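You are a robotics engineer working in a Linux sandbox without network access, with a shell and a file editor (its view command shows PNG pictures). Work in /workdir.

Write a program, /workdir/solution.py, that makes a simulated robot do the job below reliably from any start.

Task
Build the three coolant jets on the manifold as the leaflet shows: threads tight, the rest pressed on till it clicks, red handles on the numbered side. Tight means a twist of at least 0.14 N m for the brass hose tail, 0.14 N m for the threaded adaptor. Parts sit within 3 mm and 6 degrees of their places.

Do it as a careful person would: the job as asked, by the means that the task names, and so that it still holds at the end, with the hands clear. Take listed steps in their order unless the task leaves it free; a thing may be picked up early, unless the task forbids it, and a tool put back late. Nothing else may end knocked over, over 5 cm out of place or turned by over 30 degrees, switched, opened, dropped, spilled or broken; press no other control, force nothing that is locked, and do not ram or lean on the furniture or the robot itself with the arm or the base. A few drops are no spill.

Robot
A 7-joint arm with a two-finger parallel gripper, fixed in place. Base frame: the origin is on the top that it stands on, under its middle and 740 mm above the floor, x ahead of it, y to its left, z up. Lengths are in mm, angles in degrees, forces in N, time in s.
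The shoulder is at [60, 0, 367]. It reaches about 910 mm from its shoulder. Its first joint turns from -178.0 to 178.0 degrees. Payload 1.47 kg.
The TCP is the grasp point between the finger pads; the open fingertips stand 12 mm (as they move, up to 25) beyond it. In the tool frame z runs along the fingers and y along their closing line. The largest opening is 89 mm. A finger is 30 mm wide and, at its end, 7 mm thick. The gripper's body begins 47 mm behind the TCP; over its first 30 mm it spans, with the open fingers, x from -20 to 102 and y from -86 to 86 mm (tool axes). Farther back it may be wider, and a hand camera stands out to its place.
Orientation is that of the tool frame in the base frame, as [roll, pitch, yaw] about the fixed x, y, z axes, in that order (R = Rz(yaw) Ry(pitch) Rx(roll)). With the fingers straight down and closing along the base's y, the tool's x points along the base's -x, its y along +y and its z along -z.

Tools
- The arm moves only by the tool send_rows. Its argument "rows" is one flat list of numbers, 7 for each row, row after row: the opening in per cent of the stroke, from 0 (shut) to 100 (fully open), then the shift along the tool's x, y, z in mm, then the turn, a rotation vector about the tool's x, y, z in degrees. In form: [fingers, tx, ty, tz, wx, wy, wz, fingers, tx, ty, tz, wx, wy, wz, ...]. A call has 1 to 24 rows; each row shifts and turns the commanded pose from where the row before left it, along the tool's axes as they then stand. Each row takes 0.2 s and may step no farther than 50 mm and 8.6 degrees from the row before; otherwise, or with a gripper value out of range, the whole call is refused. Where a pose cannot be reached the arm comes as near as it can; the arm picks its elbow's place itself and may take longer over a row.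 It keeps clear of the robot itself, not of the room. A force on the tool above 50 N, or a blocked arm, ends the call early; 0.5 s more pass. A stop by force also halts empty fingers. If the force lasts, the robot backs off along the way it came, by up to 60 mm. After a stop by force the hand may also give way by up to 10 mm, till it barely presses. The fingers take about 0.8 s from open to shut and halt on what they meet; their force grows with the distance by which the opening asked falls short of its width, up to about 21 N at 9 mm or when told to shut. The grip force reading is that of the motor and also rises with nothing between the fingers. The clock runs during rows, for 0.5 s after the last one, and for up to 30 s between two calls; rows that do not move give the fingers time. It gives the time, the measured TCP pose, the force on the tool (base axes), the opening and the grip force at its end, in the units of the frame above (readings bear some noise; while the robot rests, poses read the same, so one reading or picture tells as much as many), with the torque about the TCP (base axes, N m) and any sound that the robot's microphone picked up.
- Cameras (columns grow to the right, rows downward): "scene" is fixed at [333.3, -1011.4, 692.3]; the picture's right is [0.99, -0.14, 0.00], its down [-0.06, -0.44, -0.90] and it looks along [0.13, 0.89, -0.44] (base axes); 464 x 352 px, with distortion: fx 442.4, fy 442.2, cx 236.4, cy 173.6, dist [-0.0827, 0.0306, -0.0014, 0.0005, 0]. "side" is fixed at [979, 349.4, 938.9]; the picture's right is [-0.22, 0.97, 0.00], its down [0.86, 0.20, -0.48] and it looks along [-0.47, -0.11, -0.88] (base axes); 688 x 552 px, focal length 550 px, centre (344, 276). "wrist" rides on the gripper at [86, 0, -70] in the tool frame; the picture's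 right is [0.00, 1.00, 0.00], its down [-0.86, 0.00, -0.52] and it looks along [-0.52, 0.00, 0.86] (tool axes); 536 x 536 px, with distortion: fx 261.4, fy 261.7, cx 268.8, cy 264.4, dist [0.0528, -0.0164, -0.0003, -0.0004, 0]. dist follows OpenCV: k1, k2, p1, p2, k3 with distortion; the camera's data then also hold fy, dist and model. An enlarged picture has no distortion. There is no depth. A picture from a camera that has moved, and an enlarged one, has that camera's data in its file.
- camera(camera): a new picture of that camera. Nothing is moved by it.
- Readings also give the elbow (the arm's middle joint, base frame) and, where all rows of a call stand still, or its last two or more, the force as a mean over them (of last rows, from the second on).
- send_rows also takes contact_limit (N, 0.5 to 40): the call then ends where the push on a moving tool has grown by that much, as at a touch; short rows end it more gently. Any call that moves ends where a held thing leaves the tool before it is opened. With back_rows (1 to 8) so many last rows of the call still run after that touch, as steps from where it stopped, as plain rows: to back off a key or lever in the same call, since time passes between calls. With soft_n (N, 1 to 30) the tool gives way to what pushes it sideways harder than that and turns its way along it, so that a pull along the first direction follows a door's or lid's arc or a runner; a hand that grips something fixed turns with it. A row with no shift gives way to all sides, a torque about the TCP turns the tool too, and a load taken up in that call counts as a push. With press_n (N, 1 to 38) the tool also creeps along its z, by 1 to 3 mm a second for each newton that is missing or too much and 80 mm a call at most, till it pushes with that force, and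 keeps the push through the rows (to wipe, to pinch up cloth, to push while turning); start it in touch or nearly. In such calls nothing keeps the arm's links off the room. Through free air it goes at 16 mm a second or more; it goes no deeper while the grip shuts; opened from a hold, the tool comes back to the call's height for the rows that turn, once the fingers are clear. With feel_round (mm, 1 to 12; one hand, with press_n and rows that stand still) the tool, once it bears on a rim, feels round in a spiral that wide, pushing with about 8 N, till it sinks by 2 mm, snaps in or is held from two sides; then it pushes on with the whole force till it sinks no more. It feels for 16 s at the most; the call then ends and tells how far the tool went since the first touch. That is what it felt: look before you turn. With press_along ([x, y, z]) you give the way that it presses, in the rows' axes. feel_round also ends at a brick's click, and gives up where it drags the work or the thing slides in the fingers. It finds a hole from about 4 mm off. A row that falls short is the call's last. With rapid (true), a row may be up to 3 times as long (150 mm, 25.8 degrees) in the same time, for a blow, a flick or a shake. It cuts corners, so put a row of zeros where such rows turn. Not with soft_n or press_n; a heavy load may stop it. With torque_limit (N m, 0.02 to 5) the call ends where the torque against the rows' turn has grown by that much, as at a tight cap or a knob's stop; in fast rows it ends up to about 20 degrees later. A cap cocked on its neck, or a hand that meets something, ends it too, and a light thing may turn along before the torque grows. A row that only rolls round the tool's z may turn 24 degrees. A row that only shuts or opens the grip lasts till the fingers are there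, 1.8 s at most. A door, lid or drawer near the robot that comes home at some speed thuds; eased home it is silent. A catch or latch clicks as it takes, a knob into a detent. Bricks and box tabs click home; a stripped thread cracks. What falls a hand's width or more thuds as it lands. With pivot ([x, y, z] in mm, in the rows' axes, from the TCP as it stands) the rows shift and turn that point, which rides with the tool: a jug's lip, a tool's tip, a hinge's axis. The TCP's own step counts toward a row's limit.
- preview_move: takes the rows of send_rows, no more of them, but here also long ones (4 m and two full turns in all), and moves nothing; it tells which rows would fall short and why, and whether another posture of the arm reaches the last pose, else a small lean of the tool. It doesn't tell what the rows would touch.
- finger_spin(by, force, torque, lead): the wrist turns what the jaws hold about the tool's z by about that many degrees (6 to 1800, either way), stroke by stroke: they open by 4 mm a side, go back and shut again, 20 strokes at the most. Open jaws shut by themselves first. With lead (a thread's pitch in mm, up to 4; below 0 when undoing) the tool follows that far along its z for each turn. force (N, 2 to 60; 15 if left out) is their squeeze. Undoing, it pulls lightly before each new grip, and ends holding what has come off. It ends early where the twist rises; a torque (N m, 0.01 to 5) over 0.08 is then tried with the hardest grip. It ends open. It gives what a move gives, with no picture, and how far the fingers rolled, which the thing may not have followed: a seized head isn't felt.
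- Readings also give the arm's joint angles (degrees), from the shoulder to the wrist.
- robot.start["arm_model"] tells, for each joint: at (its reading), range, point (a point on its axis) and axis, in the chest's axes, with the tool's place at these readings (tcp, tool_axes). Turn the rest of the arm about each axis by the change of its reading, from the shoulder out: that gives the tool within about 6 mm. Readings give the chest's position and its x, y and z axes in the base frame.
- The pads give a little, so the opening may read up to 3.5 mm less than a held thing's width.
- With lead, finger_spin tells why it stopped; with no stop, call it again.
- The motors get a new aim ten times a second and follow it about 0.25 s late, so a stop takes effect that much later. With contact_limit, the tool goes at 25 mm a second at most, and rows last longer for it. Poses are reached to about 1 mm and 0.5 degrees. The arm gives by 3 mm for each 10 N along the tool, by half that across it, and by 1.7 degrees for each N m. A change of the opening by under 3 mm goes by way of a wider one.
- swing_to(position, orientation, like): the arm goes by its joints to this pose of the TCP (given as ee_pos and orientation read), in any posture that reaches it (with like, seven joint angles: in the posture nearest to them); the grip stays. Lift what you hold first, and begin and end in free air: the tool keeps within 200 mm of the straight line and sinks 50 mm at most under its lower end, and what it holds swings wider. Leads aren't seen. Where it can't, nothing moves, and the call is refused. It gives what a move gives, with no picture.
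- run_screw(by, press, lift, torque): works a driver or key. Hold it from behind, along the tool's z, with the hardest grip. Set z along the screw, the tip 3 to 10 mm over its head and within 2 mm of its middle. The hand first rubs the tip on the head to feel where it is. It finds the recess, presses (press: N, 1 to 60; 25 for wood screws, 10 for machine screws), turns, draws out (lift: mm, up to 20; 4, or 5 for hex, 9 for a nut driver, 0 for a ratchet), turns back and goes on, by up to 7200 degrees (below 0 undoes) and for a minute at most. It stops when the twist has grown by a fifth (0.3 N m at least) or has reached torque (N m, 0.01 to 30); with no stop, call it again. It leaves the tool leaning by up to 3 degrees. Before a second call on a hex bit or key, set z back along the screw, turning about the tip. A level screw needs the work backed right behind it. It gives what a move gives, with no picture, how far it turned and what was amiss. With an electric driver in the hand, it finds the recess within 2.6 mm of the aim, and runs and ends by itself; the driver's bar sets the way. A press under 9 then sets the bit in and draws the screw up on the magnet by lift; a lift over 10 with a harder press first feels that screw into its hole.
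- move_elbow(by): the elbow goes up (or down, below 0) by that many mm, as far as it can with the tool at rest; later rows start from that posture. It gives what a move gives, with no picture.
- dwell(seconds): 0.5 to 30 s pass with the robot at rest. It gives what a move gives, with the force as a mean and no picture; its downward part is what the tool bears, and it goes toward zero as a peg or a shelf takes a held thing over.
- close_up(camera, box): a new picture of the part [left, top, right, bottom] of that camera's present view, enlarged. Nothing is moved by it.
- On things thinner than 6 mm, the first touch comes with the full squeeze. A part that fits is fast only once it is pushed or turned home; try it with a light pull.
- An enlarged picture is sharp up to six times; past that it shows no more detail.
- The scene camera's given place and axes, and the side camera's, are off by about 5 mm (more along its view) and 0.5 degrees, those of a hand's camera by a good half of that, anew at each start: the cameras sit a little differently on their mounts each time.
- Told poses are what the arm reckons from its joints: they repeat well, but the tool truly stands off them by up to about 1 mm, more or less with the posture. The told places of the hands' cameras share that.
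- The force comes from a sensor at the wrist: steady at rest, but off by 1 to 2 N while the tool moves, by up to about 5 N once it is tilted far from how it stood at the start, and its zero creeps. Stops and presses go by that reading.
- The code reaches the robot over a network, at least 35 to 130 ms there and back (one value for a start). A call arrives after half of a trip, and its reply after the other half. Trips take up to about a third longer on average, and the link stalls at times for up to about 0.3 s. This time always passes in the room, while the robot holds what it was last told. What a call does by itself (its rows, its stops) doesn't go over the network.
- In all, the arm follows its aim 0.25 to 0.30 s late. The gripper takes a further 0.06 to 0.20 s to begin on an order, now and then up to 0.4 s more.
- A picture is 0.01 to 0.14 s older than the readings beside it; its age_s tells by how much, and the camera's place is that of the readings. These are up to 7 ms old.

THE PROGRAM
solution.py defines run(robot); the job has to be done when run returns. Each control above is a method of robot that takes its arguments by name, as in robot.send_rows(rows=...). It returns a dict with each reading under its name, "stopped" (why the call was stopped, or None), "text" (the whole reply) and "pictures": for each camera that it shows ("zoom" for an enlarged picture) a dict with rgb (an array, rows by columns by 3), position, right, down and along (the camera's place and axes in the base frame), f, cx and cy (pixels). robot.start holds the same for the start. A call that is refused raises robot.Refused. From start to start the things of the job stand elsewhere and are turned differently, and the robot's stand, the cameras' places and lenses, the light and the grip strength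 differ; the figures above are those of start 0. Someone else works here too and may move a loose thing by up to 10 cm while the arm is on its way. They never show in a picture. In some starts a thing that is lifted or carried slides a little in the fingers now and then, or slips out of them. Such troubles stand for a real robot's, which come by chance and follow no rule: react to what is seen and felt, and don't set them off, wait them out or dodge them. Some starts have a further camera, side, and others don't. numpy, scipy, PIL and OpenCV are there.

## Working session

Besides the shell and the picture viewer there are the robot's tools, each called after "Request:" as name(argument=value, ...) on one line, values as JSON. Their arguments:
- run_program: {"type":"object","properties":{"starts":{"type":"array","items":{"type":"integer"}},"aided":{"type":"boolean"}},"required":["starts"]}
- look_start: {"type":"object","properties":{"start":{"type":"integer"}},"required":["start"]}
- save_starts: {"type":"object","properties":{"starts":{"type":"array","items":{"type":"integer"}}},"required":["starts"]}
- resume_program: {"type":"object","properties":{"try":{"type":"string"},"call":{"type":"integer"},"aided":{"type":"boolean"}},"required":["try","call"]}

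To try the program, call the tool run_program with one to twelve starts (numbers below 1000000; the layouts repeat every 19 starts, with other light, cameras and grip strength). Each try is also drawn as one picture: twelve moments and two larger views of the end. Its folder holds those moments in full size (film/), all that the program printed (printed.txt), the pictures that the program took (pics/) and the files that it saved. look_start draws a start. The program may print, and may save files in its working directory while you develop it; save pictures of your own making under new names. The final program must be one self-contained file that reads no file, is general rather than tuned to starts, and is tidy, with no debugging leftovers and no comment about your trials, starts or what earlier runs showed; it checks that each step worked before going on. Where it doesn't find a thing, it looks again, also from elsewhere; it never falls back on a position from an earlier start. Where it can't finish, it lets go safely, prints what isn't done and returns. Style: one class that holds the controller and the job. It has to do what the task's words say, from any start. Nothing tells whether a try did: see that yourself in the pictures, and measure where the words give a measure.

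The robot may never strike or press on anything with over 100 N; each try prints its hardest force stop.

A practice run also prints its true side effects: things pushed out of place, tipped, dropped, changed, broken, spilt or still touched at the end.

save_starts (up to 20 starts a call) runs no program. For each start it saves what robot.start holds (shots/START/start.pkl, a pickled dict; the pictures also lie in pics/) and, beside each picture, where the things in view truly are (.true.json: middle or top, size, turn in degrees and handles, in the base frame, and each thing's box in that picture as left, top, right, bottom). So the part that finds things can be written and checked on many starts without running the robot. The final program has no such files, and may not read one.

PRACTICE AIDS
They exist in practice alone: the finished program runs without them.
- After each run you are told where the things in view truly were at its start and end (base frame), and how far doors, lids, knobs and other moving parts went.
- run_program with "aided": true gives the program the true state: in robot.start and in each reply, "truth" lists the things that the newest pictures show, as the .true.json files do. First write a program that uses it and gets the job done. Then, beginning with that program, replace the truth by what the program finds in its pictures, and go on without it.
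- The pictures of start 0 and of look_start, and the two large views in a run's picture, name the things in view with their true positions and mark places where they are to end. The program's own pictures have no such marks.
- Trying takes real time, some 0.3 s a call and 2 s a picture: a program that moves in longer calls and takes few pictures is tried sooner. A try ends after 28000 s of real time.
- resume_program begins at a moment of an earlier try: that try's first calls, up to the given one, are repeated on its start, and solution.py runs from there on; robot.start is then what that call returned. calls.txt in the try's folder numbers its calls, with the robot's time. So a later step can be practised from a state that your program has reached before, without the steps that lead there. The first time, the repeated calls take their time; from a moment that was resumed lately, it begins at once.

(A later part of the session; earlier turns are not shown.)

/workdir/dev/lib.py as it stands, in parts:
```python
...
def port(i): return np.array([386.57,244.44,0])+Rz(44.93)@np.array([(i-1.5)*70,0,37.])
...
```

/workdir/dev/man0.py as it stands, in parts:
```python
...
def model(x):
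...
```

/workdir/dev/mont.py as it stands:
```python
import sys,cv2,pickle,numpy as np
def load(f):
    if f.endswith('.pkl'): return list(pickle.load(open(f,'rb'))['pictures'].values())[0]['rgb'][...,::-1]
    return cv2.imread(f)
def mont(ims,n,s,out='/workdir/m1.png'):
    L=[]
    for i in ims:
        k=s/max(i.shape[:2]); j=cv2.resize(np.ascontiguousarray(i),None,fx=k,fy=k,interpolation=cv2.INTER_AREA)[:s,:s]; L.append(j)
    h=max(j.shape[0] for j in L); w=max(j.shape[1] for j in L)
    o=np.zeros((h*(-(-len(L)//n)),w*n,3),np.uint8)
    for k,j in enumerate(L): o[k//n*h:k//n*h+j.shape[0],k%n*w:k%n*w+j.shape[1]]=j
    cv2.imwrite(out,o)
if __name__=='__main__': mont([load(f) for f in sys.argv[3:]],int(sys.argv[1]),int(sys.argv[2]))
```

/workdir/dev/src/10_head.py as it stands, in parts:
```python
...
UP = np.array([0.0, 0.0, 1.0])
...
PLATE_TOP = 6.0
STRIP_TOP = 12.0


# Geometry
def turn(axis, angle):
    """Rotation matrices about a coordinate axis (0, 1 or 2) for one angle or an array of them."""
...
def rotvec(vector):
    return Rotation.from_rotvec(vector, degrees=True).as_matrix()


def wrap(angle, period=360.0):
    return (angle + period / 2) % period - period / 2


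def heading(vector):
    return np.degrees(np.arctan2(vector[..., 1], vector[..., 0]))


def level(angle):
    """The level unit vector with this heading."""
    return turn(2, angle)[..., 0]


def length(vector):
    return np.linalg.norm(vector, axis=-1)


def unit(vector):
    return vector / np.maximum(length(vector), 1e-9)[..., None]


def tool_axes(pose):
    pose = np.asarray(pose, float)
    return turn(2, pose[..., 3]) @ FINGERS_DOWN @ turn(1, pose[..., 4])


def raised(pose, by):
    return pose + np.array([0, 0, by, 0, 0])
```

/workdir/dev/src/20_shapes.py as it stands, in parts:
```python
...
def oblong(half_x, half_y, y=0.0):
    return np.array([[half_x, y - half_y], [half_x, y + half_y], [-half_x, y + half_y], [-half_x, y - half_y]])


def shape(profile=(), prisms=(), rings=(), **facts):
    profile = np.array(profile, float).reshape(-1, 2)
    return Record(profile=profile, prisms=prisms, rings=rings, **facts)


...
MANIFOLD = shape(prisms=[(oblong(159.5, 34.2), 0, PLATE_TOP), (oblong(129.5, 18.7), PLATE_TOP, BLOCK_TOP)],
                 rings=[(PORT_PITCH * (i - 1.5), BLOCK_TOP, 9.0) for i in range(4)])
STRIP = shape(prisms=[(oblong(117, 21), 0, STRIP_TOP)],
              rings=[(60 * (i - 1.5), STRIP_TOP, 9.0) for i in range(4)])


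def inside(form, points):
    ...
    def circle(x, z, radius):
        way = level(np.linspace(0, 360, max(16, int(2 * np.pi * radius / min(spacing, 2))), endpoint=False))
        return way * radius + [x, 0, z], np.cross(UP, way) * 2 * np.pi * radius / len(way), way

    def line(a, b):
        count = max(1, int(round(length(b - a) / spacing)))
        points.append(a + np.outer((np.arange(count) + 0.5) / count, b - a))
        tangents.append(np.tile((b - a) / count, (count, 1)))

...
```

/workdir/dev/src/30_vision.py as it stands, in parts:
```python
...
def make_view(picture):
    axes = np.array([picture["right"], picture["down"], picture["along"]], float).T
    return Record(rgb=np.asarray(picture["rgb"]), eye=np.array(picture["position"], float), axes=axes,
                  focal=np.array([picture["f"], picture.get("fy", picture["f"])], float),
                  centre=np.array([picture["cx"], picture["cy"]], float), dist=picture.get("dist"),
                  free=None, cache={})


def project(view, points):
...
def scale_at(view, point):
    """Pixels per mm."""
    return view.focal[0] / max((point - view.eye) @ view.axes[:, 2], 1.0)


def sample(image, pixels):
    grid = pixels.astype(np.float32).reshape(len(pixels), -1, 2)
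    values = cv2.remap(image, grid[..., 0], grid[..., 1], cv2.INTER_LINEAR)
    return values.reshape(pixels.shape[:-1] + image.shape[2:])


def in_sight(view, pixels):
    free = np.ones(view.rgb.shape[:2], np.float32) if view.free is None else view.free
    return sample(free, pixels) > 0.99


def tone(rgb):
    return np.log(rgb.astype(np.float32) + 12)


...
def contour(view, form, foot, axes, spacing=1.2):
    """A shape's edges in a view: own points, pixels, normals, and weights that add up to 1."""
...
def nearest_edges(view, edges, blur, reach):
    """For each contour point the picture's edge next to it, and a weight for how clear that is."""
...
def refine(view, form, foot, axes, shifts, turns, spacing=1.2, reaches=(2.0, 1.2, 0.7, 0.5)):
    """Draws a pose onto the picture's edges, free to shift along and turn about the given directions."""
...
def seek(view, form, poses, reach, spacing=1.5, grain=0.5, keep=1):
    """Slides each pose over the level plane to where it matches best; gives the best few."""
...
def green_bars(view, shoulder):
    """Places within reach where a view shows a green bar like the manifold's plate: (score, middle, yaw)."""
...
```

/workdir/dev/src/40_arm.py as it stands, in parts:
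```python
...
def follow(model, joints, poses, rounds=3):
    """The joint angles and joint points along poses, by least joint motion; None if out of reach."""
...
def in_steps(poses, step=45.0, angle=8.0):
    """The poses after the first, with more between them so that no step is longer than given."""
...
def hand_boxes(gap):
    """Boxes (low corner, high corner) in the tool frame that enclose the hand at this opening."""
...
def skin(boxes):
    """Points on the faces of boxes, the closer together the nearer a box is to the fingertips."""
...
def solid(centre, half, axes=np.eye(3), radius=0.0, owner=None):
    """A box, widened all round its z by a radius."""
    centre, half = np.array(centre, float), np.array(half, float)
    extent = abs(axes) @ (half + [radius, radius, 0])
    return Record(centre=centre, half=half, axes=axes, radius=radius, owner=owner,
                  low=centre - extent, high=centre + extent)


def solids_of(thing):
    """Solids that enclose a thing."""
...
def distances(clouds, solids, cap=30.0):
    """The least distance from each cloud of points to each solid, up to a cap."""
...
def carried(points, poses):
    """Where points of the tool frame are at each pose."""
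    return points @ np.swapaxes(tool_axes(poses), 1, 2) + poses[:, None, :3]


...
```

```bash
cd /workdir; python3 - <<'EOF'
p='/workdir/dev/src/20_shapes.py'; s=open(p).read()
s=s.replace('''              rings=[(60 * (i - 1.5), STRIP_TOP, 9.0) for i in range(4)])
''','''              rings=[(60 * (i - 1.5), STRIP_TOP, 9.0) for i in range(4)])
LEAFLET = shape(prisms=[(oblong(210.5, 151, 151), -0.3, 0)], lean=60.0)
''')
open(p,'w').write(s)
EOF
cat > dev/src/50_control.py <<'EOF'

class JetBuilder:
    """Moves the arm, looks, and builds the jets."""

    def __init__(self, robot):
        self.robot = robot
        self.state = robot.start
        self.opening = 100.0
        self.heard = ""
        told = robot.start["arm_model"]
        self.model = Record(at=np.array(told["at"]), points=np.array(told["point"]), axes=unit(np.array(told["axis"])),
                            limits=np.array(told["range"]) + [4, -4], tcp=np.array(told["tcp"]),
                            tool=Rotation.from_matrix(np.array(told["tool_axes"]).T).as_matrix(),
                            chest=np.array(robot.start["chest position"], float))
        self.shoulder = self.model.chest + self.model.points[0]
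        self.lens = make_view(robot.start["pictures"]["wrist"])
        self.mount = Record(place=(self.lens.eye - self.tcp) @ self.axes, axes=self.axes.T @ self.lens.axes)
        self.mount_error = np.zeros(6)
        self.skins = {}
        self.fixtures = []
        self.manifold = None
        self.loose = []
        self.ports = []
        self.held = None

    # Moving

    @property
    def tcp(self):
        return np.array(self.state["ee_pos"], float)

    @property
    def axes(self):
        return Rotation.from_euler("xyz", self.state["orientation"], degrees=True).as_matrix()

    @property
    def joints(self):
        return np.array(self.state["joint angles"], float)

    @property
    def pose(self):
        yaw = heading(self.axes[:, 1]) - 90
        tilt = np.degrees(np.arctan2(-self.axes[:, 2] @ level(yaw), -self.axes[2, 2]))
        expected = self.bearing(self.tcp) + 180 - self.joints[6]
        return np.r_[self.tcp, expected + wrap(yaw - expected), tilt]

    def bearing(self, place):
        return heading(place[..., :3] - self.shoulder)

    def radius(self, place):
        return length(place[..., :2] - self.shoulder[:2])

    def call(self, control, **arguments):
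        reply = getattr(self.robot, control)(**arguments)
        if "ee_pos" in reply:
            self.state = reply
        self.heard += " ".join(line for line in reply["text"].splitlines() if line.startswith("heard"))
        return reply

    def rows(self, poses):
        place, axes, rows = self.tcp, self.axes, []
        for pose, following in zip(poses, tool_axes(poses)):
            spin = Rotation.from_matrix(axes.T @ following).as_rotvec(degrees=True)
            rows.append([self.opening, *((pose[:3] - place) @ axes), *spin])
            place, axes = pose[:3], following
        return rows

    def send(self, rows, **options):
        """Sends rows in as many calls as it takes; gives the reason if they were stopped."""
        for first in range(0, len(rows), 24):
            reply = self.call("send_rows", rows=[float(v) for row in rows[first:first + 24] for v in row], **options)
            if reply["stopped"]:
                return reply["stopped"]
        return None

    def still(self, count=1):
        return [[self.opening, 0, 0, 0, 0, 0, 0]] * count

    def move(self, *poses, step=45.0, **options):
        """Goes through poses in straight lines; tells whether it got to the last."""
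        poses = np.array([self.pose, *poses])
        stopped = self.send(self.rows(in_steps(poses, step, 7.0)) + self.still(2), **options)
        return not stopped and length(self.tcp - poses[-1, :3]) < 4

    def set_gap(self, gap):
        self.opening = float(np.clip(100 * gap / STROKE, 0, 100))
        self.send(self.still())

    # Planning ways

    def obstacles(self, without=()):
        things = self.loose + [part for port in self.ports for part in port.parts]
        solids = STAND + self.fixtures + [body for thing in things for body in solids_of(thing)]
        return [body for body in solids if not any(body.owner is thing for thing in without)]

    def hand_points(self, gap, load=None):
        """Points on the hand, and on what it holds, in the tool frame."""
        gap = round(gap)
        if gap not in self.skins:
            self.skins[gap] = skin(hand_boxes(gap))
        if load is None:
            return self.skins[gap]
        rims = [level(np.arange(0, 360, 30)) * radius + UP * z for z, radius in load.form.profile[::2]]
        corners = [np.c_[corners, np.full(len(corners), z)] for corners, *ends in load.form.prisms for z in ends]
        return np.vstack([self.skins[gap], np.vstack(rims + corners) @ load.axes.T + load.foot])

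    def arm_track(self, joints, poses, solids):
        """The joint angles along poses, if the arm can follow them and its links stay clear."""
        track = follow(self.model, joints, poses)
        if track is None:
            return None
        angles, points = track
        links = points[:, 5, None] + (points[:, 3] - points[:, 5])[:, None] * np.linspace(0, 1, 7)[:, None]
        if distances(links, solids, cap=60).min() < 52 or links[..., 2].min() < 60:
            return None
        return angles

    def nearest_yaws(self, pose):
        """The pose with its yaw counted in the ways that the last joint may allow."""
        facing = self.bearing(pose) + 180
        offset = wrap(pose[3] - facing)
        offsets = [offset] + ([offset - 360 * np.sign(offset)] if abs(offset) > 150 else [])
        return [np.r_[pose[:3], facing + each, pose[4]] for each in offsets]

    def ways(self, start, goal):
        """Ways from start to goal as lists of poses, the low and direct ones first."""
        def at(pose, z, radius=None):
            place = pose[:3] if radius is None else self.shoulder + level(self.bearing(pose)) * radius
            return np.r_[place[:2], z, pose[3:]]

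        yield [start, goal]
        lowest = max(start[2], goal[2])
        for z in [lowest] + [z for z in (130, 170, 220, 280, 350, 430) if z > lowest + 15]:
            yield [start, at(start, z), at(goal, z), goal]
            first, last = (at(pose, z, np.clip(self.radius(pose), 310, 580)) for pose in (start, goal))
            middle = at((first + last) / 2, z, (self.radius(first) + self.radius(last)) / 2)
            yield [start, at(start, z), first, middle, last, at(goal, z), goal]
            yield [start, first, middle, last, goal]

    def route(self, start, joints, goal, points, solids, margin=14.0):
        """A clear way for the hand's points from start to goal, and the joint angles at its end."""
        for goal in self.nearest_yaws(goal):
            ends = distances(carried(points, np.array([start, goal])), solids, margin)
            needed = np.maximum(ends.min(0) - 2, 0.5)
            for way in self.ways(start, goal):
                poses = in_steps(np.array(way), 20.0, 10.0)
                clouds = carried(points, poses)
                if clouds[..., 2].min() < 10 or (distances(clouds, solids, margin) < needed).any():
                    continue
                angles = self.arm_track(joints, poses, solids)
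                if angles is not None:
                    return Record(way=way[1:], joints=angles[-1])
        return None

    def allowed(self, poses):
        """Asks the robot whether it can follow these poses from where it is."""
        dense = in_steps(np.array([self.pose, *poses]), 400.0, 45.0)[:24]
        reply = self.call("preview_move", rows=[float(v) for row in self.rows(dense) for v in row])
        return "would fall short" not in reply["text"]

    def plain_joints(self, pose):
        """Joint angles for a pose with the elbow up, or None if that does not reach it."""
        bearing = self.bearing(pose)
        seed = np.array([bearing, 10.0, 0, 110, 0, 60, wrap(bearing + 180 - pose[3])])
        track = follow(self.model, seed, pose[None], rounds=14)
        return None if track is None else track[0][0]

    def take_posture(self, bearing):
        """Rises well clear of the bench and swings into the elbow-up posture."""
        self.move(raised(self.pose, max(0.0, 400 - self.tcp[2])))
        pose = np.r_[(self.shoulder + 400 * level(bearing))[:2], 400, bearing + 180, 10]
        self.call("swing_to", position=pose[:3].tolist(), like=self.plain_joints(pose).tolist(),
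                  orientation=Rotation.from_matrix(tool_axes(pose)).as_euler("xyz", degrees=True).tolist())

    def go(self, goal):
        """Travels to a pose by a clear way; tells whether it got there."""
        points = self.hand_points(self.state["finger_gap"], self.held)
        route = self.route(self.pose, self.joints, goal, points, self.obstacles())
        return route is not None and self.allowed(route.way) and self.move(*route.way)

    # Looking

    def aim(self, view, error):
        """Sets a hand-camera view's place from the tool's and the mount's error."""
        view.eye = view.tcp + view.tool @ (self.mount.place + error[:3])
        view.axes = view.tool @ rotvec(error[3:]) @ self.mount.axes
        return view

    def snap(self, target, half):
        """An enlarged picture of what lies round a point, by the hand's camera from where it is."""
        lens = self.aim(Record(**vars(self.lens), tcp=self.tcp, tool=self.axes), self.mount_error)
        rim = project(lens, target + level(np.arange(0, 360, 30)) * half)
        size = min(lens.rgb.shape[:2])
        side = np.clip(np.ptp(rim, axis=0).max(), size / 6, size)
        corner = np.clip((rim.min(0) + rim.max(0) - side) / 2, 0, np.array(lens.rgb.shape[1::-1]) - side)
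        reply = self.call("close_up", camera="wrist", box=[int(v) for v in (*corner, *(corner + side))])
        view = make_view(reply["pictures"]["zoom"])
        view.tool = Rotation.from_matrix(view.axes @ self.mount.axes.T).as_matrix()
        view.tcp = view.eye - view.tool @ self.mount.place
        self.aim(view, self.mount_error)
        view.free = np.ones(view.rgb.shape[:2], np.float32)
        boxes = hand_boxes(self.state["finger_gap"])
        for box in np.vstack([boxes[:1], boxes[6:]]):
            corners = np.stack(np.meshgrid(*box.T), -1).reshape(-1, 3) @ view.tool.T + view.tcp
            cv2.fillConvexPoly(view.free, cv2.convexHull(project(view, corners).astype(np.int32)), 0)
        return view

    def look(self, target, half, distance, yaws=None, tilts=(13, 0, 28, -15, 45), ahead=13.0):
        """Brings the camera over a point, which it then sees so far ahead of the tool's line, and takes a picture."""
        if yaws is None:
            yaws = self.bearing(target) + 180 + np.array([0, 45, -45, 90, -90])
        solids, points = self.obstacles(), self.hand_points(self.state["finger_gap"], self.held)
        for tilt in tilts:
            for yaw in yaws:
                pose = np.array([0, 0, 0, yaw, tilt], float)
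                sight = np.array([-np.sin(np.radians(ahead)), 0, np.cos(np.radians(ahead))])
                pose[:3] = target - tool_axes(pose) @ (sight * distance + self.mount.place)
                clear = distances(carried(points, pose[None]), solids).min() > 20
                if clear and self.plain_joints(pose) is not None and self.go(pose):
                    return self.snap(target, half)
        return None

EOF
cat > dev/src/60_survey.py <<'EOF'
    # Finding the manifold and the fixed things

    def find_manifold(self):
        bars = [bar for picture in self.robot.start["pictures"].values()
                for bar in green_bars(make_view(picture), self.shoulder)]
        bars.sort(key=lambda bar: -bar[0])
        self.take_posture(np.clip(self.bearing(bars[0][1]), -75, 75) if bars else 0.0)
        for sideways in (0, 60, -60, 120, -120, None):
            for _, middle, yaw in bars[:4]:
                view = self.look(middle, 230, 480)
                if view is None:
                    continue
                poses = [(middle, turn(2, yaw + by)) for by in np.arange(-15, 15.1, 1.5)]
                fit = seek(view, MANIFOLD, poses, 90, spacing=6, grain=1.8)[0]
                fit = refine(view, MANIFOLD, fit.foot, fit.axes, np.eye(3), [UP], 4, (6, 4, 2.5, 1.5))
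                if fit.score > 0.45:
                    return fit, view
            if sideways is not None:
                self.move(np.r_[self.pose[:3], self.bearing(self.tcp) + 180 + sideways, 10])
                bars = green_bars(self.snap(self.tcp * [1, 1, 0], 2000), self.shoulder)
        return None, None

    def calibrate(self, fit, views):
        """Fits the manifold's place and the error of the camera's mount to several views together."""
        def manifold(values):
            return np.r_[values[:2], 0], turn(2, values[2])

        def errors(values):
            foot, axes = manifold(values)
            parts = [((project(self.aim(view, values[3:]), edges.points @ axes.T + foot) - found)
                      * edges.normals).sum(1) * np.sqrt(weights * len(weights)) / scale_at(view, foot)
                     for view, (edges, found, weights) in zip(views, observed)]
            return np.concatenate(parts + [values[3:] * [0.1, 0.1, 0.1, 2, 2, 2]])

        values = np.r_[fit.foot[:2], heading(fit.axes[:, 0]), self.mount_error]
        foot, axes = manifold(values)
        fits = []
        for view in views:
            rough = seek(view, MANIFOLD, [(foot, axes)], 14, spacing=4, grain=1.2)[0]
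            fits.append(refine(view, MANIFOLD, rough.foot, axes, np.eye(3), [UP], 4, (4, 3, 2, 1.2)))
        for reach in (1.5, 1.2, 1.0):
            observed = []
            for view, each in zip(views, fits):
                edges = contour(view, MANIFOLD, each.foot, each.axes, 4)
                observed.append((edges, *nearest_edges(view, edges, 1.0, 1.5 + reach * scale_at(view, foot))))
            values = least_squares(errors, values, loss="soft_l1", f_scale=0.4).x
            errors(values)
            foot, axes = manifold(values)
            fits = [Record(form=MANIFOLD, foot=foot, axes=axes)] * len(views)
        self.mount_error = values[3:]
        return fits[0]

    @staticmethod
    def lettering(view, manifold, side):
        """How strongly the block's long face on this side (1 or -1) shows dark signs under the ports."""
        along, z = np.meshgrid(np.arange(-14, 14, 0.5), np.arange(13, 31, 0.5))
        contrasts = []
        for x, _, _ in MANIFOLD.rings:
            face = np.dstack([along + x, np.full(z.shape, side * 18.7), z])
            pixels = project(view, face @ manifold.axes.T + manifold.foot)
            if in_sight(view, pixels).all():
                patch = cv2.GaussianBlur(sample(tone(view.rgb).mean(2), pixels), (0, 0), 1)
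                contrasts.append(np.median(patch) - np.percentile(patch, 3))
        return np.median(contrasts) if contrasts else 0.0

    def find_fixtures(self):
        """Finds the manifold, its numbered side, and the strip and leaflet beside it."""
        fit, first = self.find_manifold()
        if fit is None:
            return False
        yaw, middle = heading(fit.axes[:, 0]), fit.foot * [1, 1, 0] + UP * 25
        sides = [self.look(middle, 175, 400, yaw + side * 90 + np.array([0, 20, -20, 40, -40]), (0, 10), 30)
                 for side in (1, -1)]
        if None in sides:
            return False
        manifold = self.calibrate(fit, [first, *sides])
        if self.lettering(sides[0], manifold, -1) < self.lettering(sides[1], manifold, 1):
            manifold.axes = manifold.axes @ turn(2, 180)
        self.manifold = manifold
        self.fixtures = solids_of(manifold)
        return [first, *sides]

EOF
cat > dev/src/99_run.py <<'EOF'

def run(robot):
    JetBuilder(robot).run()
EOF
cat > dev/build.sh <<'EOF'
cd /workdir; cat dev/src/*.py > dev/core.py; python3 -m py_compile dev/core.py
EOF
sh dev/build.sh
cat > dev/wrap.py <<'EOF'
import sys,pickle,time,os
sys.path.insert(0,'/workdir/dev')
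import core
from core import *
LOG=open('log.txt','a')
def log(*a): print(*a,file=LOG,flush=True)
np.set_printoptions(precision=2,suppress=True,linewidth=200)
class Dev(JetBuilder):
    nview=0; ncall=0; truth=None
    def call(s,control,**k):
        r=super().call(control,**k); s.ncall+=1
        if r.get('truth') and r['pictures']: s.truth=r['truth']
        if control=='preview_move' and 'would fall short' in r['text']: log('   preview:',r['text'][:200])
        if r['stopped'] or 'heard' in r['text'] or control=='finger_spin': log('   #%d'%s.ncall,control,r.get('ee_pos'),r.get('ft_force'),[l[:110] for l in r['text'].split('\n') if not l.startswith(('time','ee_pos','orient','ft_','finger_gap','gripper_f','joint','elbow','chest','mean force'))])
        return r
    def snap(s,target,half):
        v=super().snap(target,half); s.nview+=1; v.n=s.nview
        pickle.dump(dict(view=Record(**{**vars(v),'free':v.free.astype(np.uint8)}),truth=s.truth,target=target,half=half,manifold=s.manifold,call=s.ncall,mount=s.mount,error=s.mount_error,held=s.held,gap=s.state['finger_gap']),open('v%03d.pkl'%s.nview,'wb'))
        return v
EOF
cat > solution.py <<'EOF'
import sys
sys.path.insert(0,'/workdir/dev')
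from wrap import *
class T(Dev):
    def move(s,*poses,**k):
        tr=follow(s.model,s.joints,in_steps(np.array([s.pose,*poses]),20,10)); j0=s.joints
        ok=super().move(*poses,**k); log('move',ok,poses[-1],'pred',None if tr is None else tr[0][-1].round(),'got',s.joints.round())
        return ok
def run(robot):
    s=T(robot); t=time.time()
    views=s.find_fixtures(); m=s.manifold
    log('man',m.foot,heading(m.axes[:,0]),s.mount_error,[s.lettering(v,m,k) for v in views[1:] for k in(-1,1)],time.time()-t)
    s.look(m.foot+m.axes@[0,230,80],330,500,heading(m.axes[:,1])+np.array([0,30,-30,60,-60]),(0,10),25)
    for u in (-340,0,340):
        for v in (-80,140):
            s.look(m.foot+m.axes@[u,v,0],190,440)
    log('time',time.time()-t)
EOF
```

```text
(no output)
```

Request:
run_program(starts=[0,13], aided=true)

```text
start 0: the program ran to its end; ended at 53 s after 35 calls; force stops 0; side effects: none; picture: runs/010_start0/film.png
truly, at the start (base frame, mm): brass hose tail middle [272.0, 298.0, 23.0], turned -43.0 degrees; threaded adaptor middle [488.0, 112.0, 18.0], turned 27.0 degrees; threaded adaptor middle [224.0, -17.0, 18.0], turned 42.0 degrees; threaded adaptor middle [722.0, 423.0, 18.0], turned -60.0 degrees; coolant valve middle [372.0, 303.0, 25.0], turned 23.0 degrees; coolant valve middle [243.0, 76.0, 25.0], turned 172.0 degrees; coolant valve middle [357.0, 38.0, 25.0], turned 20.0 degrees; long grey hose piece middle [248.0, 228.0, 26.0], turned -33.0 degrees; long grey hose piece middle [164.0, -104.0, 26.0], turned -154.0 degrees; long grey hose piece middle [282.0, 21.0, 26.0], turned -132.0 degrees; short green hose piece middle [564.0, 328.0, 16.0], turned 102.0 degrees; short green hose piece middle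 [585.0, 448.0, 16.0], turned -13.0 degrees; short green hose piece middle [547.0, 551.0, 16.0], turned 122.0 degrees; yellow nozzle middle [506.0, 402.0, 19.0], turned 159.0 degrees; yellow nozzle middle [646.0, 463.0, 19.0], turned -15.0 degrees; yellow nozzle middle [671.0, 292.0, 19.0], turned 113.0 degrees
truly, at the end (base frame, mm): brass hose tail middle [272.0, 298.0, 23.0], turned -43.0 degrees; threaded adaptor middle [488.0, 112.0, 18.0], turned 27.0 degrees; threaded adaptor middle [224.0, -17.0, 18.0], turned 42.0 degrees; threaded adaptor middle [722.0, 423.0, 18.0], turned -60.0 degrees; coolant valve middle [372.0, 303.0, 25.0], turned 23.0 degrees; coolant valve middle [243.0, 76.0, 25.0], turned 172.0 degrees; coolant valve middle [357.0, 38.0, 25.0], turned 20.0 degrees; long grey hose piece middle [248.0, 228.0, 26.0], turned -33.0 degrees; long grey hose piece middle [164.0, -104.0, 26.0], turned -154.0 degrees; long grey hose piece middle [282.0, 21.0, 26.0], turned -132.0 degrees; short green hose piece middle [564.0, 328.0, 16.0], turned 102.0 degrees; short green hose piece middle [585.0, 448.0, 16.0], turned -13.0 degrees; short green hose piece middle [547.0, 551.0, 16.0], turned 122.0 degrees; yellow nozzle middle [506.0, 402.0, 19.0], turned 159.0 degrees; yellow nozzle middle [646.0, 463.0, 19.0], turned -15.0 degrees; yellow nozzle middle [671.0, 292.0, 19.0], turned 113.0 degrees

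start 13: the program ran to its end; ended at 57 s after 38 calls; force stops 0; side effects: pressed on window far with the arm or base; picture: runs/010_start13/film.png
truly, at the start (base frame, mm): brass hose tail middle [75.0, -287.0, 23.0], turned 81.0 degrees; threaded adaptor middle [123.0, -358.0, 18.0], turned 61.0 degrees; threaded adaptor middle [96.0, -427.0, 18.0], turned 42.0 degrees; threaded adaptor middle [113.0, -219.0, 18.0], turned -2.0 degrees; coolant valve middle [355.0, -709.0, 25.0], turned 174.0 degrees; coolant valve middle [236.0, -567.0, 25.0], turned 134.0 degrees; coolant valve middle [192.0, -674.0, 25.0], turned -138.0 degrees; long grey hose piece middle [306.0, -212.0, 26.0], turned 11.0 degrees; long grey hose piece middle [164.0, -590.0, 26.0], turned 86.0 degrees; long grey hose piece middle [373.0, -526.0, 26.0], turned 37.0 degrees; short green hose piece middle [169.0, -56.0, 16.0], turned -28.0 degrees; short green hose piece middle [263.0, -93.0, 16.0], turned 22.0 degrees; short green hose piece middle [389.0, -131.0, 16.0], turned -97.0 degrees; yellow nozzle middle [153.0, 45.0, 19.0], turned -142.0 degrees; yellow nozzle middle [334.0, -89.0, 19.0], turned -79.0 degrees; yellow nozzle middle [236.0, -21.0, 19.0], turned 34.0 degrees
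truly, at the end (base frame, mm): brass hose tail middle [75.0, -287.0, 23.0], turned 81.0 degrees; threaded adaptor middle [123.0, -358.0, 18.0], turned 61.0 degrees; threaded adaptor middle [96.0, -427.0, 18.0], turned 42.0 degrees; threaded adaptor middle [113.0, -219.0, 18.0], turned -2.0 degrees; coolant valve middle [355.0, -709.0, 25.0], turned 174.0 degrees; coolant valve middle [236.0, -567.0, 25.0], turned 134.0 degrees; coolant valve middle [192.0, -674.0, 25.0], turned -138.0 degrees; long grey hose piece middle [306.0, -212.0, 26.0], turned 11.0 degrees; long grey hose piece middle [164.0, -590.0, 26.0], turned 86.0 degrees; long grey hose piece middle [373.0, -526.0, 26.0], turned 37.0 degrees; short green hose piece middle [169.0, -56.0, 16.0], turned -28.0 degrees; short green hose piece middle [263.0, -93.0, 16.0], turned 22.0 degrees; short green hose piece middle [389.0, -131.0, 16.0], turned -97.0 degrees; yellow nozzle middle [153.0, 45.0, 19.0], turned -142.0 degrees; yellow nozzle middle [334.0, -89.0, 19.0], turned -79.0 degrees; yellow nozzle middle [236.0, -21.0, 19.0], turned 34.0 degrees
```

```bash
cd /workdir; cut -c1-230 runs/010_start0/log.txt; echo; cut -c1-260 runs/010_start13/log.txt; head -12 runs/010_start13/calls.txt | tr '\n' ';'
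```

```text
move True [458.5 -63.8 400.    0.    0. ] pred [-98. -51.  61. 117.  43.  93. 133.] got [-98. -50.  61. 117.  42.  92. 134.]
move True [330.18 207.38 392.68 217.43  13.  ] pred [ 37. -38.   1. 143.   0.  62.  -0.] got [ 36. -38.   1. 143.   1.  62.  -0.]
move True [467.45 162.66 301.51 134.91   0.  ] pred [ 15.  -4.   6. 126.   0.  58.  66.] got [ 15.  -4.   6. 126.   1.  58.  66.]
move True [305.09 324.44 301.51 314.91   0.  ] pred [ 42. -11.  11. 132.   2.  58. -84.] got [ 41. -11.  12. 132.   2.  58. -84.]
man [386.38 244.42   0.  ] 44.86992700311633 [ 0.88 -0.46 -5.73  0.01  0.14  0.03] [np.float32(0.769408), np.float32(0.96714807), np.float32(0.59166694), np.float32(0.07630086)] 21.165522575378418
move True [313.21 318.46 463.25 134.87   0.  ] pred [ 20. -15.  27. 109.   7.  85.  90.] got [ 22. -15.  25. 109.   6.  85.  90.]
move True [ 178.18 -115.34  352.68  249.78   13.  ] pred [  46. -111.  -34.  149.  -36.  125.  -40.] got [  42. -108.  -35.  150.  -35.  123.  -44.]
move True [201.88 123.38 323.2  367.34  28.  ] pred [116. -89. -57. 144. -32. 112. -92.] got [ 108.  -78.  -56.  145.  -28.  106. -102.]
move True [382.05 158.37 352.68 206.11  13.  ] pred [ 64. -39. -32. 145. -26.  59.  21.] got [ 64. -39. -32. 145. -26.  59.  22.]
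move True [250.02 287.59 352.68 236.47  13.  ] pred [ 82. -39. -22. 148. -18.  57.  15.] got [ 82. -40. -22. 148. -18.  57.  15.]
move True [627.9  389.76 352.68 214.42  13.  ] pred [ 59.  40. -40.  68.  28.  67. -13.] got [ 59.  40. -39.  68.  27.  67. -13.]
move True [486.02 531.13 352.68 231.23  13.  ] pred [ 74.  36. -35.  72.  23.  65. -12.] got [ 75.  37. -36.  72.  24.  65. -12.]
time 48.195173263549805

move True [ 237.6 -340.2  400.    -0.1   -0. ] pred [-68. -19.   5. 124.   2.  75. 116.] got [-67. -18.   4. 124.   1.  75. 116.]
move True [ 155.73 -323.22  392.17  159.69   13.  ] pred [-58. -36. -18. 139.  -0.  67. -53.] got [-58. -36. -18. 139.  -0.  67. -53.]
move True [ 307.99 -351.8   301.31  179.89    0.  ] pred [-46.  -6.  -9. 128.  -1.  58. -54.] got [-45.  -6. -10. 128.  -1.  58. -54.]
move True [  81.59 -352.86  301.31   -0.11    0.  ] pred [-79. -21.  -7. 142.  -3.  59.  96.] got [-79. -21.  -7. 142.  -3.  59.  96.]
man [ 199.05 -354.34    0.  ] 89.82162843781427 [-1.08 -0.78 -1.54 -0.12  0.74  0.03] [np.float32(0.32345903), np.float32(1.0261381), np.float32(0.56142426), np.float32(0.09266615)] 19.642472743988037
move True [  93.56 -353.26  463.05  179.82    0.  ] pred [-44. -28. -30. 117. -14.  88. -70.] got [-45. -28. -29. 117. -13.  88. -71.]
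move True [ 258.1  -628.71  352.17  107.42   13.  ] pred [-48.  31. -34.  80.  20.  62. -11.] got [-47.  31. -34.  80.  20.  61. -11.]
move True [  58.94 -625.1   352.17   89.83   13.  ] pred [-56.  25. -42.  91.  20.  58. -12.] got [-57.  25. -42.  90.  20.  59. -12.]
move True [ 243.54 -295.65  352.17  121.69   13.  ] pred [-36. -38. -19. 148. -16.  56.  13.] got [-36. -37. -19. 148. -15.  56.  13.]
move True [  -9.76 -352.97  352.17  179.85   13.  ] pred [-30. -50. -60. 131. -30.  79. -74.] got [-31. -50. -60. 131. -30.  78. -74.]
   #30 send_rows [247.3, -66.0, 361.2] [-0.1, -0.5, 0.8] ['the forearm leant on something, up to 100 N', 'hardest press of base, trunk or arm so far: 99 N', 'stops so far: 1', 'stopped in row 18: the arm was blocked (forearm on something outside); the commande
move False [227.81 -59.31 352.17 221.16  13.  ] pred [ -6. -76. -18. 161.  -7.  86. -53.] got [ -5. -72. -18. 160.  -7.  82. -53.]
move True [235.39  37.71 352.17 131.16  13.  ] pred [ -4. -77.  20. 161.   9.  86.  51.] got [ -4. -77.  20. 161.   9.  86.  51.]
   #35 send_rows [224.2, 9.0, 352.1] [-0.2, -0.3, 0.1] ['the forearm leant on something, up to 64 N', 'hardest press of base, trunk or arm so far: 99 N', 'stops so far: 2', 'stopped in row 3: the arm was blocked (forearm on something outside); the commanded po
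move False [135.14 -86.76 343.25 135.43 -15.  ] pred [-12. -70. -21. 156. -14. 106.  25.] got [ -6. -75.   9. 161.   5.  89.  44.]
move True [164.68 -12.37 343.25 180.43 -15.  ] pred [ 10. -67.  -9. 158.  -6. 105.   6.] got [ 10. -68.  -8. 158.  -6. 104.   6.]
time 50.37758445739746
1 4.0 s send_rows;2 7.0 s swing_to;3 7.2 s preview_move;4 9.6 s send_rows;5 9.7 s close_up;6 11.3 s preview_move;7 13.1 s send_rows;8 13.2 s close_up;9 13.3 s preview_move;10 18.7 s send_rows;11 20.1 s send_rows;12 20.2 s close_up;
```

View /workdir/runs/010_start13/film.png

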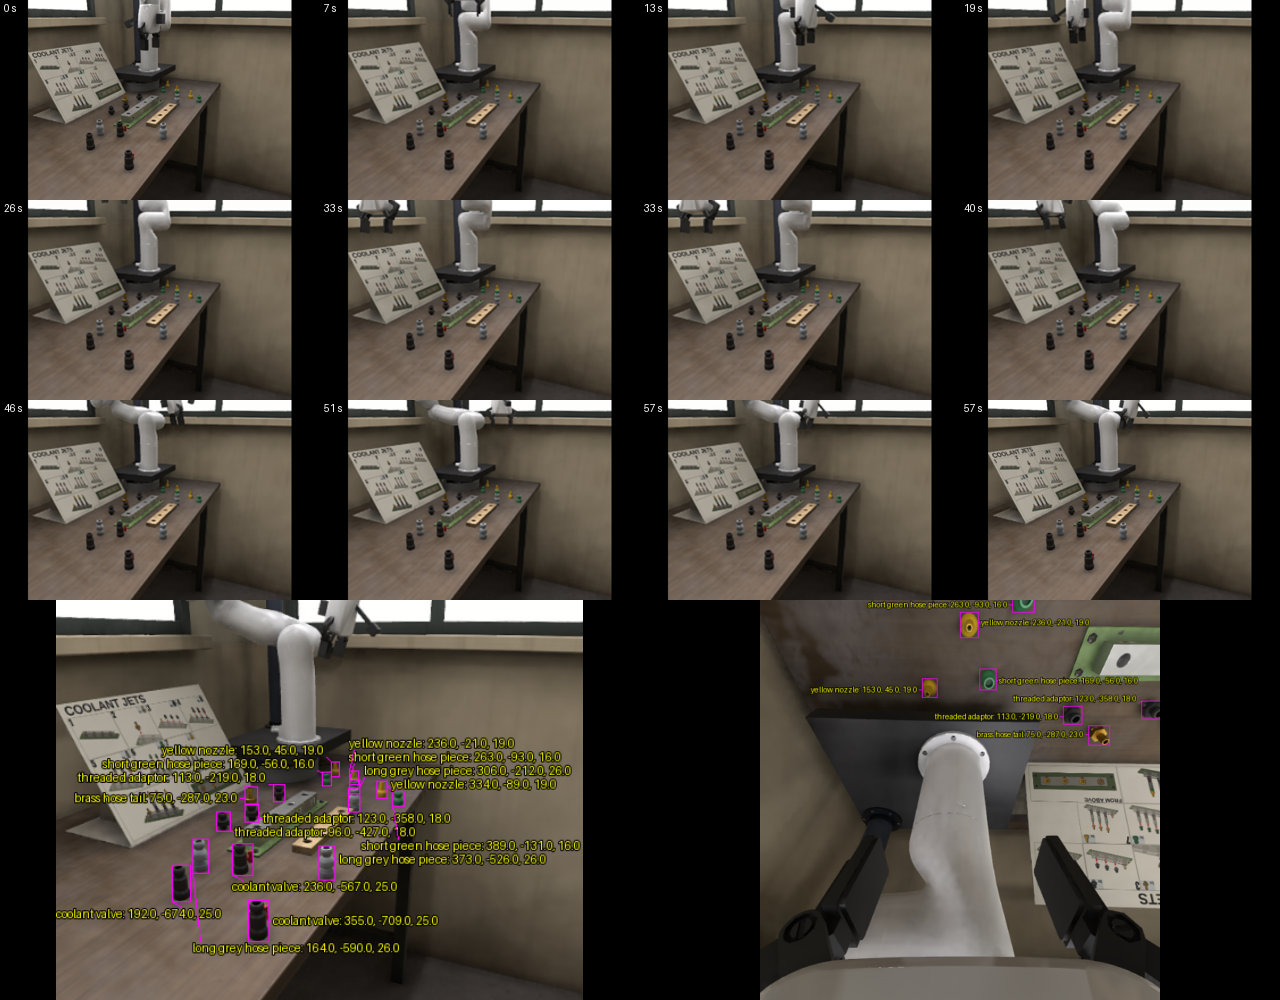

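```bash
cd /workdir
cat > dev/tl.py <<'EOF'
import sys; sys.path.insert(0,'/workdir/dev')
from core import *
import pickle,time,glob
from mont import mont
np.set_printoptions(precision=2,suppress=True,linewidth=200)
def load(f):
    d=Record(**pickle.load(open(f,'rb'))); d.view.free=d.view.free.astype(np.float32); return d
def base(view): return (255*(view.rgb[...,::-1]/255.)**.7*(.6+.4*view.free[...,None])).astype(np.uint8).copy()
def draw(view,fit,im=None,col=(0,255,255),sp=None):
    im=base(view) if im is None else im
    for q in contour(view,fit.form,fit.foot,fit.axes,sp or (2 if len(fit.form.profile) else 6)).pixels: cv2.circle(im,tuple((q*16).astype(int)),12,col,-1,cv2.LINE_AA,4)
    return im
EOF
python3 - <<'EOF'
import sys; sys.path.insert(0,'/workdir/dev')
from tl import *
out=[]
for r in ['010_start0','010_start13']:
    d=load(f'/workdir/runs/{r}/v004.pkl'); m=d.manifold; v=d.view; t=time.time()
    poses=[(m.foot+m.axes@[0,180,0],m.axes@turn(2,a)@turn(0,60)) for a in np.arange(-20,20.1,1.5)]
    f=seek(v,LEAFLET,poses,130,spacing=8,grain=2.5)[0]; g=refine(v,LEAFLET,f.foot,f.axes,np.eye(3)[:2],[UP],6,(12,8,5,3)); im=draw(v,g)
    print(f.score,g.score,(g.foot-m.foot)@m.axes,heading(g.axes[:,0]@m.axes),time.time()-t); out.append(im)
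    d=load(f'/workdir/runs/{r}/v001.pkl'); v=d.view
    poses=[(m.foot+m.axes@[0,-95,0],m.axes@turn(2,a)) for a in np.arange(-12,12.1,1.5)]
    f=seek(v,STRIP,poses,50,spacing=5,grain=1.8)[0]; g=refine(v,STRIP,f.foot,f.axes,np.eye(3),[UP],4,(5,3,2,1.5)); im=draw(v,g); draw(v,m,im)
    print(f.score,g.score,(g.foot-m.foot)@m.axes,heading(g.axes[:,0]@m.axes),time.time()-t); out.append(im)
    for k in (5,9): out.append(base(load(f'/workdir/runs/{r}/v{k:03d}.pkl').view))
mont(out,4,400)
EOF
```

```text
0.6652175188064575 0.7313275972081462 [ 42.92 174.78   0.  ] 5.897910060906199 1.7179663181304932
0.7775394320487976 0.9545010625097019 [  -0.72 -102.82  -22.02] 0.1219175047797234 2.1402525901794434
0.675020694732666 0.7628970345888915 [-18.31 206.01   0.  ] -0.13552892127860403 1.6884772777557373
0.857210636138916 0.967531183811707 [  1.71 -96.55 -16.21] 0.02912932205779639 1.993438959121704
```

View /workdir/m1.png

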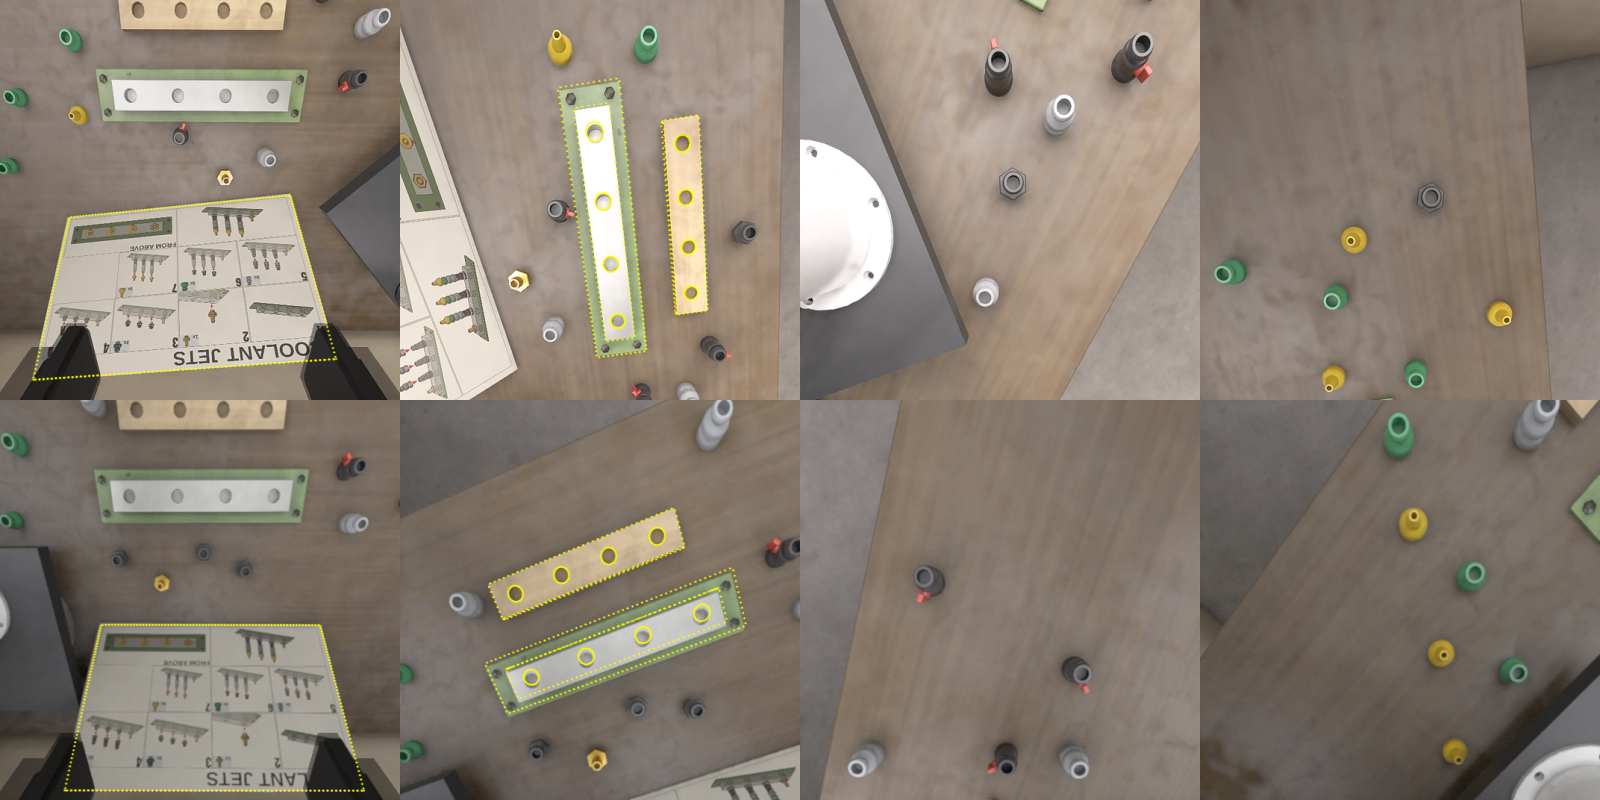

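```bash
cd /workdir; python3 - <<'EOF'
import re
p='/workdir/dev/src/50_control.py'; s=open(p).read()
s=s.replace('''        if distances(links, solids, cap=60).min() < 52 or links[..., 2].min() < 60:
            return None
        return angles
''','''        if distances(links, solids, cap=60).min() < 52 or links[..., 2].min() < 60:
            return None
        elbow = (points[:, 3] - self.shoulder)[:, :2]
        ahead = level(self.bearing(poses))[:, :2]
        astray = length(elbow - ahead * np.maximum((elbow * ahead).sum(1), 0)[:, None])
        return None if astray.max() > max(ELBOW_ROOM, astray[0] + 5) else angles
''')
open(p,'w').write(s)
p='/workdir/dev/src/10_head.py'; s=open(p).read()
s=s.replace("STRIP_TOP = 12.0\n","STRIP_TOP = 12.0\nELBOW_ROOM = 160.0\n"); open(p,'w').write(s)
p='/workdir/dev/src/20_shapes.py'; s=open(p).read()
s=s.replace("oblong(117, 21)","oblong(112.5, 20)").replace("(60 * (i - 1.5), STRIP_TOP, 9.0)","(57.5 * (i - 1.5), STRIP_TOP, 8.7)"); open(p,'w').write(s)
p='/workdir/dev/src/60_survey.py'; s=open(p).read()
s=s[:s.index("    def find_fixtures")]+'''    def find_leaflet(self):
        """Finds the leaflet, and bars the room behind its face for the hand and the arm."""
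        foot, axes = self.manifold.foot, self.manifold.axes
        poses = [(foot + axes[:, 1] * 190, axes @ turn(2, by) @ turn(0, LEAFLET.lean)) for by in np.arange(-24, 24.1, 2)]
        for sideways in (0, 25, -25):
            yaws = heading(axes[:, 1]) + sideways + np.array([0, 20, -20, 40, -40])
            view = self.look(foot + axes @ [0, 230, 80], 330, 480, yaws, (0, 10, -15), 28)
            if view is None:
                continue
            fit = seek(view, LEAFLET, poses, 130, spacing=8, grain=2.5)[0]
            fit = refine(view, LEAFLET, fit.foot, fit.axes, np.eye(3)[:2], [UP], 6, (12, 8, 5, 3))
            if fit.score > 0.4:
                self.leaflet = fit
                self.fixtures.append(solid(fit.foot + fit.axes @ [0, 150, -70], (215, 156, 72), fit.axes))
                depth = (fit.foot - foot) @ axes[:, 1] + 200
                break
        else:
            depth = 150
        self.fixtures.append(solid(foot + axes[:, 1] * (depth + 200), (2000, 200, 2000), axes))

    def find_fixtures(self):
        """Finds the manifold, its numbered side, and the strip and the leaflet beside it."""
        fit, first = self.find_manifold()
        if fit is None:
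            return False
        yaw, middle = heading(fit.axes[:, 0]), fit.foot * [1, 1, 0] + UP * 25
        sides = [self.look(middle, 150, 280, yaw + side * 90 + np.array([0, 20, -20, 40, -40]), (0, -10, 10), 27)
                 for side in (1, -1)]
        if None in sides:
            return False
        manifold = self.calibrate(fit, [first, *sides])
        if self.lettering(sides[0], manifold, -1) < self.lettering(sides[1], manifold, 1):
            manifold.axes = manifold.axes @ turn(2, 180)
        self.manifold = manifold
        self.fixtures = solids_of(manifold)
        poses = [(manifold.foot - manifold.axes[:, 1] * 100, manifold.axes @ turn(2, by)) for by in range(-12, 13, 2)]
        strip = seek(first, STRIP, poses, 60, spacing=5, grain=1.8)[0]
        strip = refine(first, STRIP, strip.foot, strip.axes, np.eye(3)[:2], [UP], 4, (5, 3, 2, 1.5))
        if strip.score > 0.4:
            self.strip = strip
            self.fixtures += solids_of(strip)
        self.find_leaflet()
        return True

'''
open(p,'w').write(s)
p='/workdir/dev/src/50_control.py'; s=open(p).read()
s=s.replace("        self.manifold = None\n","        self.manifold = self.strip = self.leaflet = None\n"); open(p,'w').write(s)
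EOF
sh dev/build.sh
cat > solution.py <<'EOF'
import sys
sys.path.insert(0,'/workdir/dev')
from wrap import *
def run(robot):
    s=Dev(robot); t=time.time()
    ok=s.find_fixtures(); m=s.manifold
    rel=lambda f: None if f is None else ((f.foot-m.foot)@m.axes,heading(f.axes[:,0]@m.axes).round(1),round(f.score,2))
    log('man',m.foot,heading(m.axes[:,0]).round(2),s.mount_error,'strip',rel(s.strip),'leaflet',rel(s.leaflet))
    pickle.dump((m,s.strip,s.leaflet,s.mount_error),open('fix.pkl','wb'))
    for u,v in ((-340,-70),(-340,130),(0,0),(340,130),(340,-70)):
        w=s.look(m.foot+m.axes@[u,v,0],190,400,tilts=(13,0,28,-15,-28,45))
        log(u,v,w is not None,s.pose,s.joints.round(),s.state['elbow'])
    j=s.joints; s.call('move_elbow',by=200); log('elbow',j.round(),s.joints.round(),s.state['elbow'],s.pose)
    log('time',time.time()-t)
EOF
```

```text
(no output)
```

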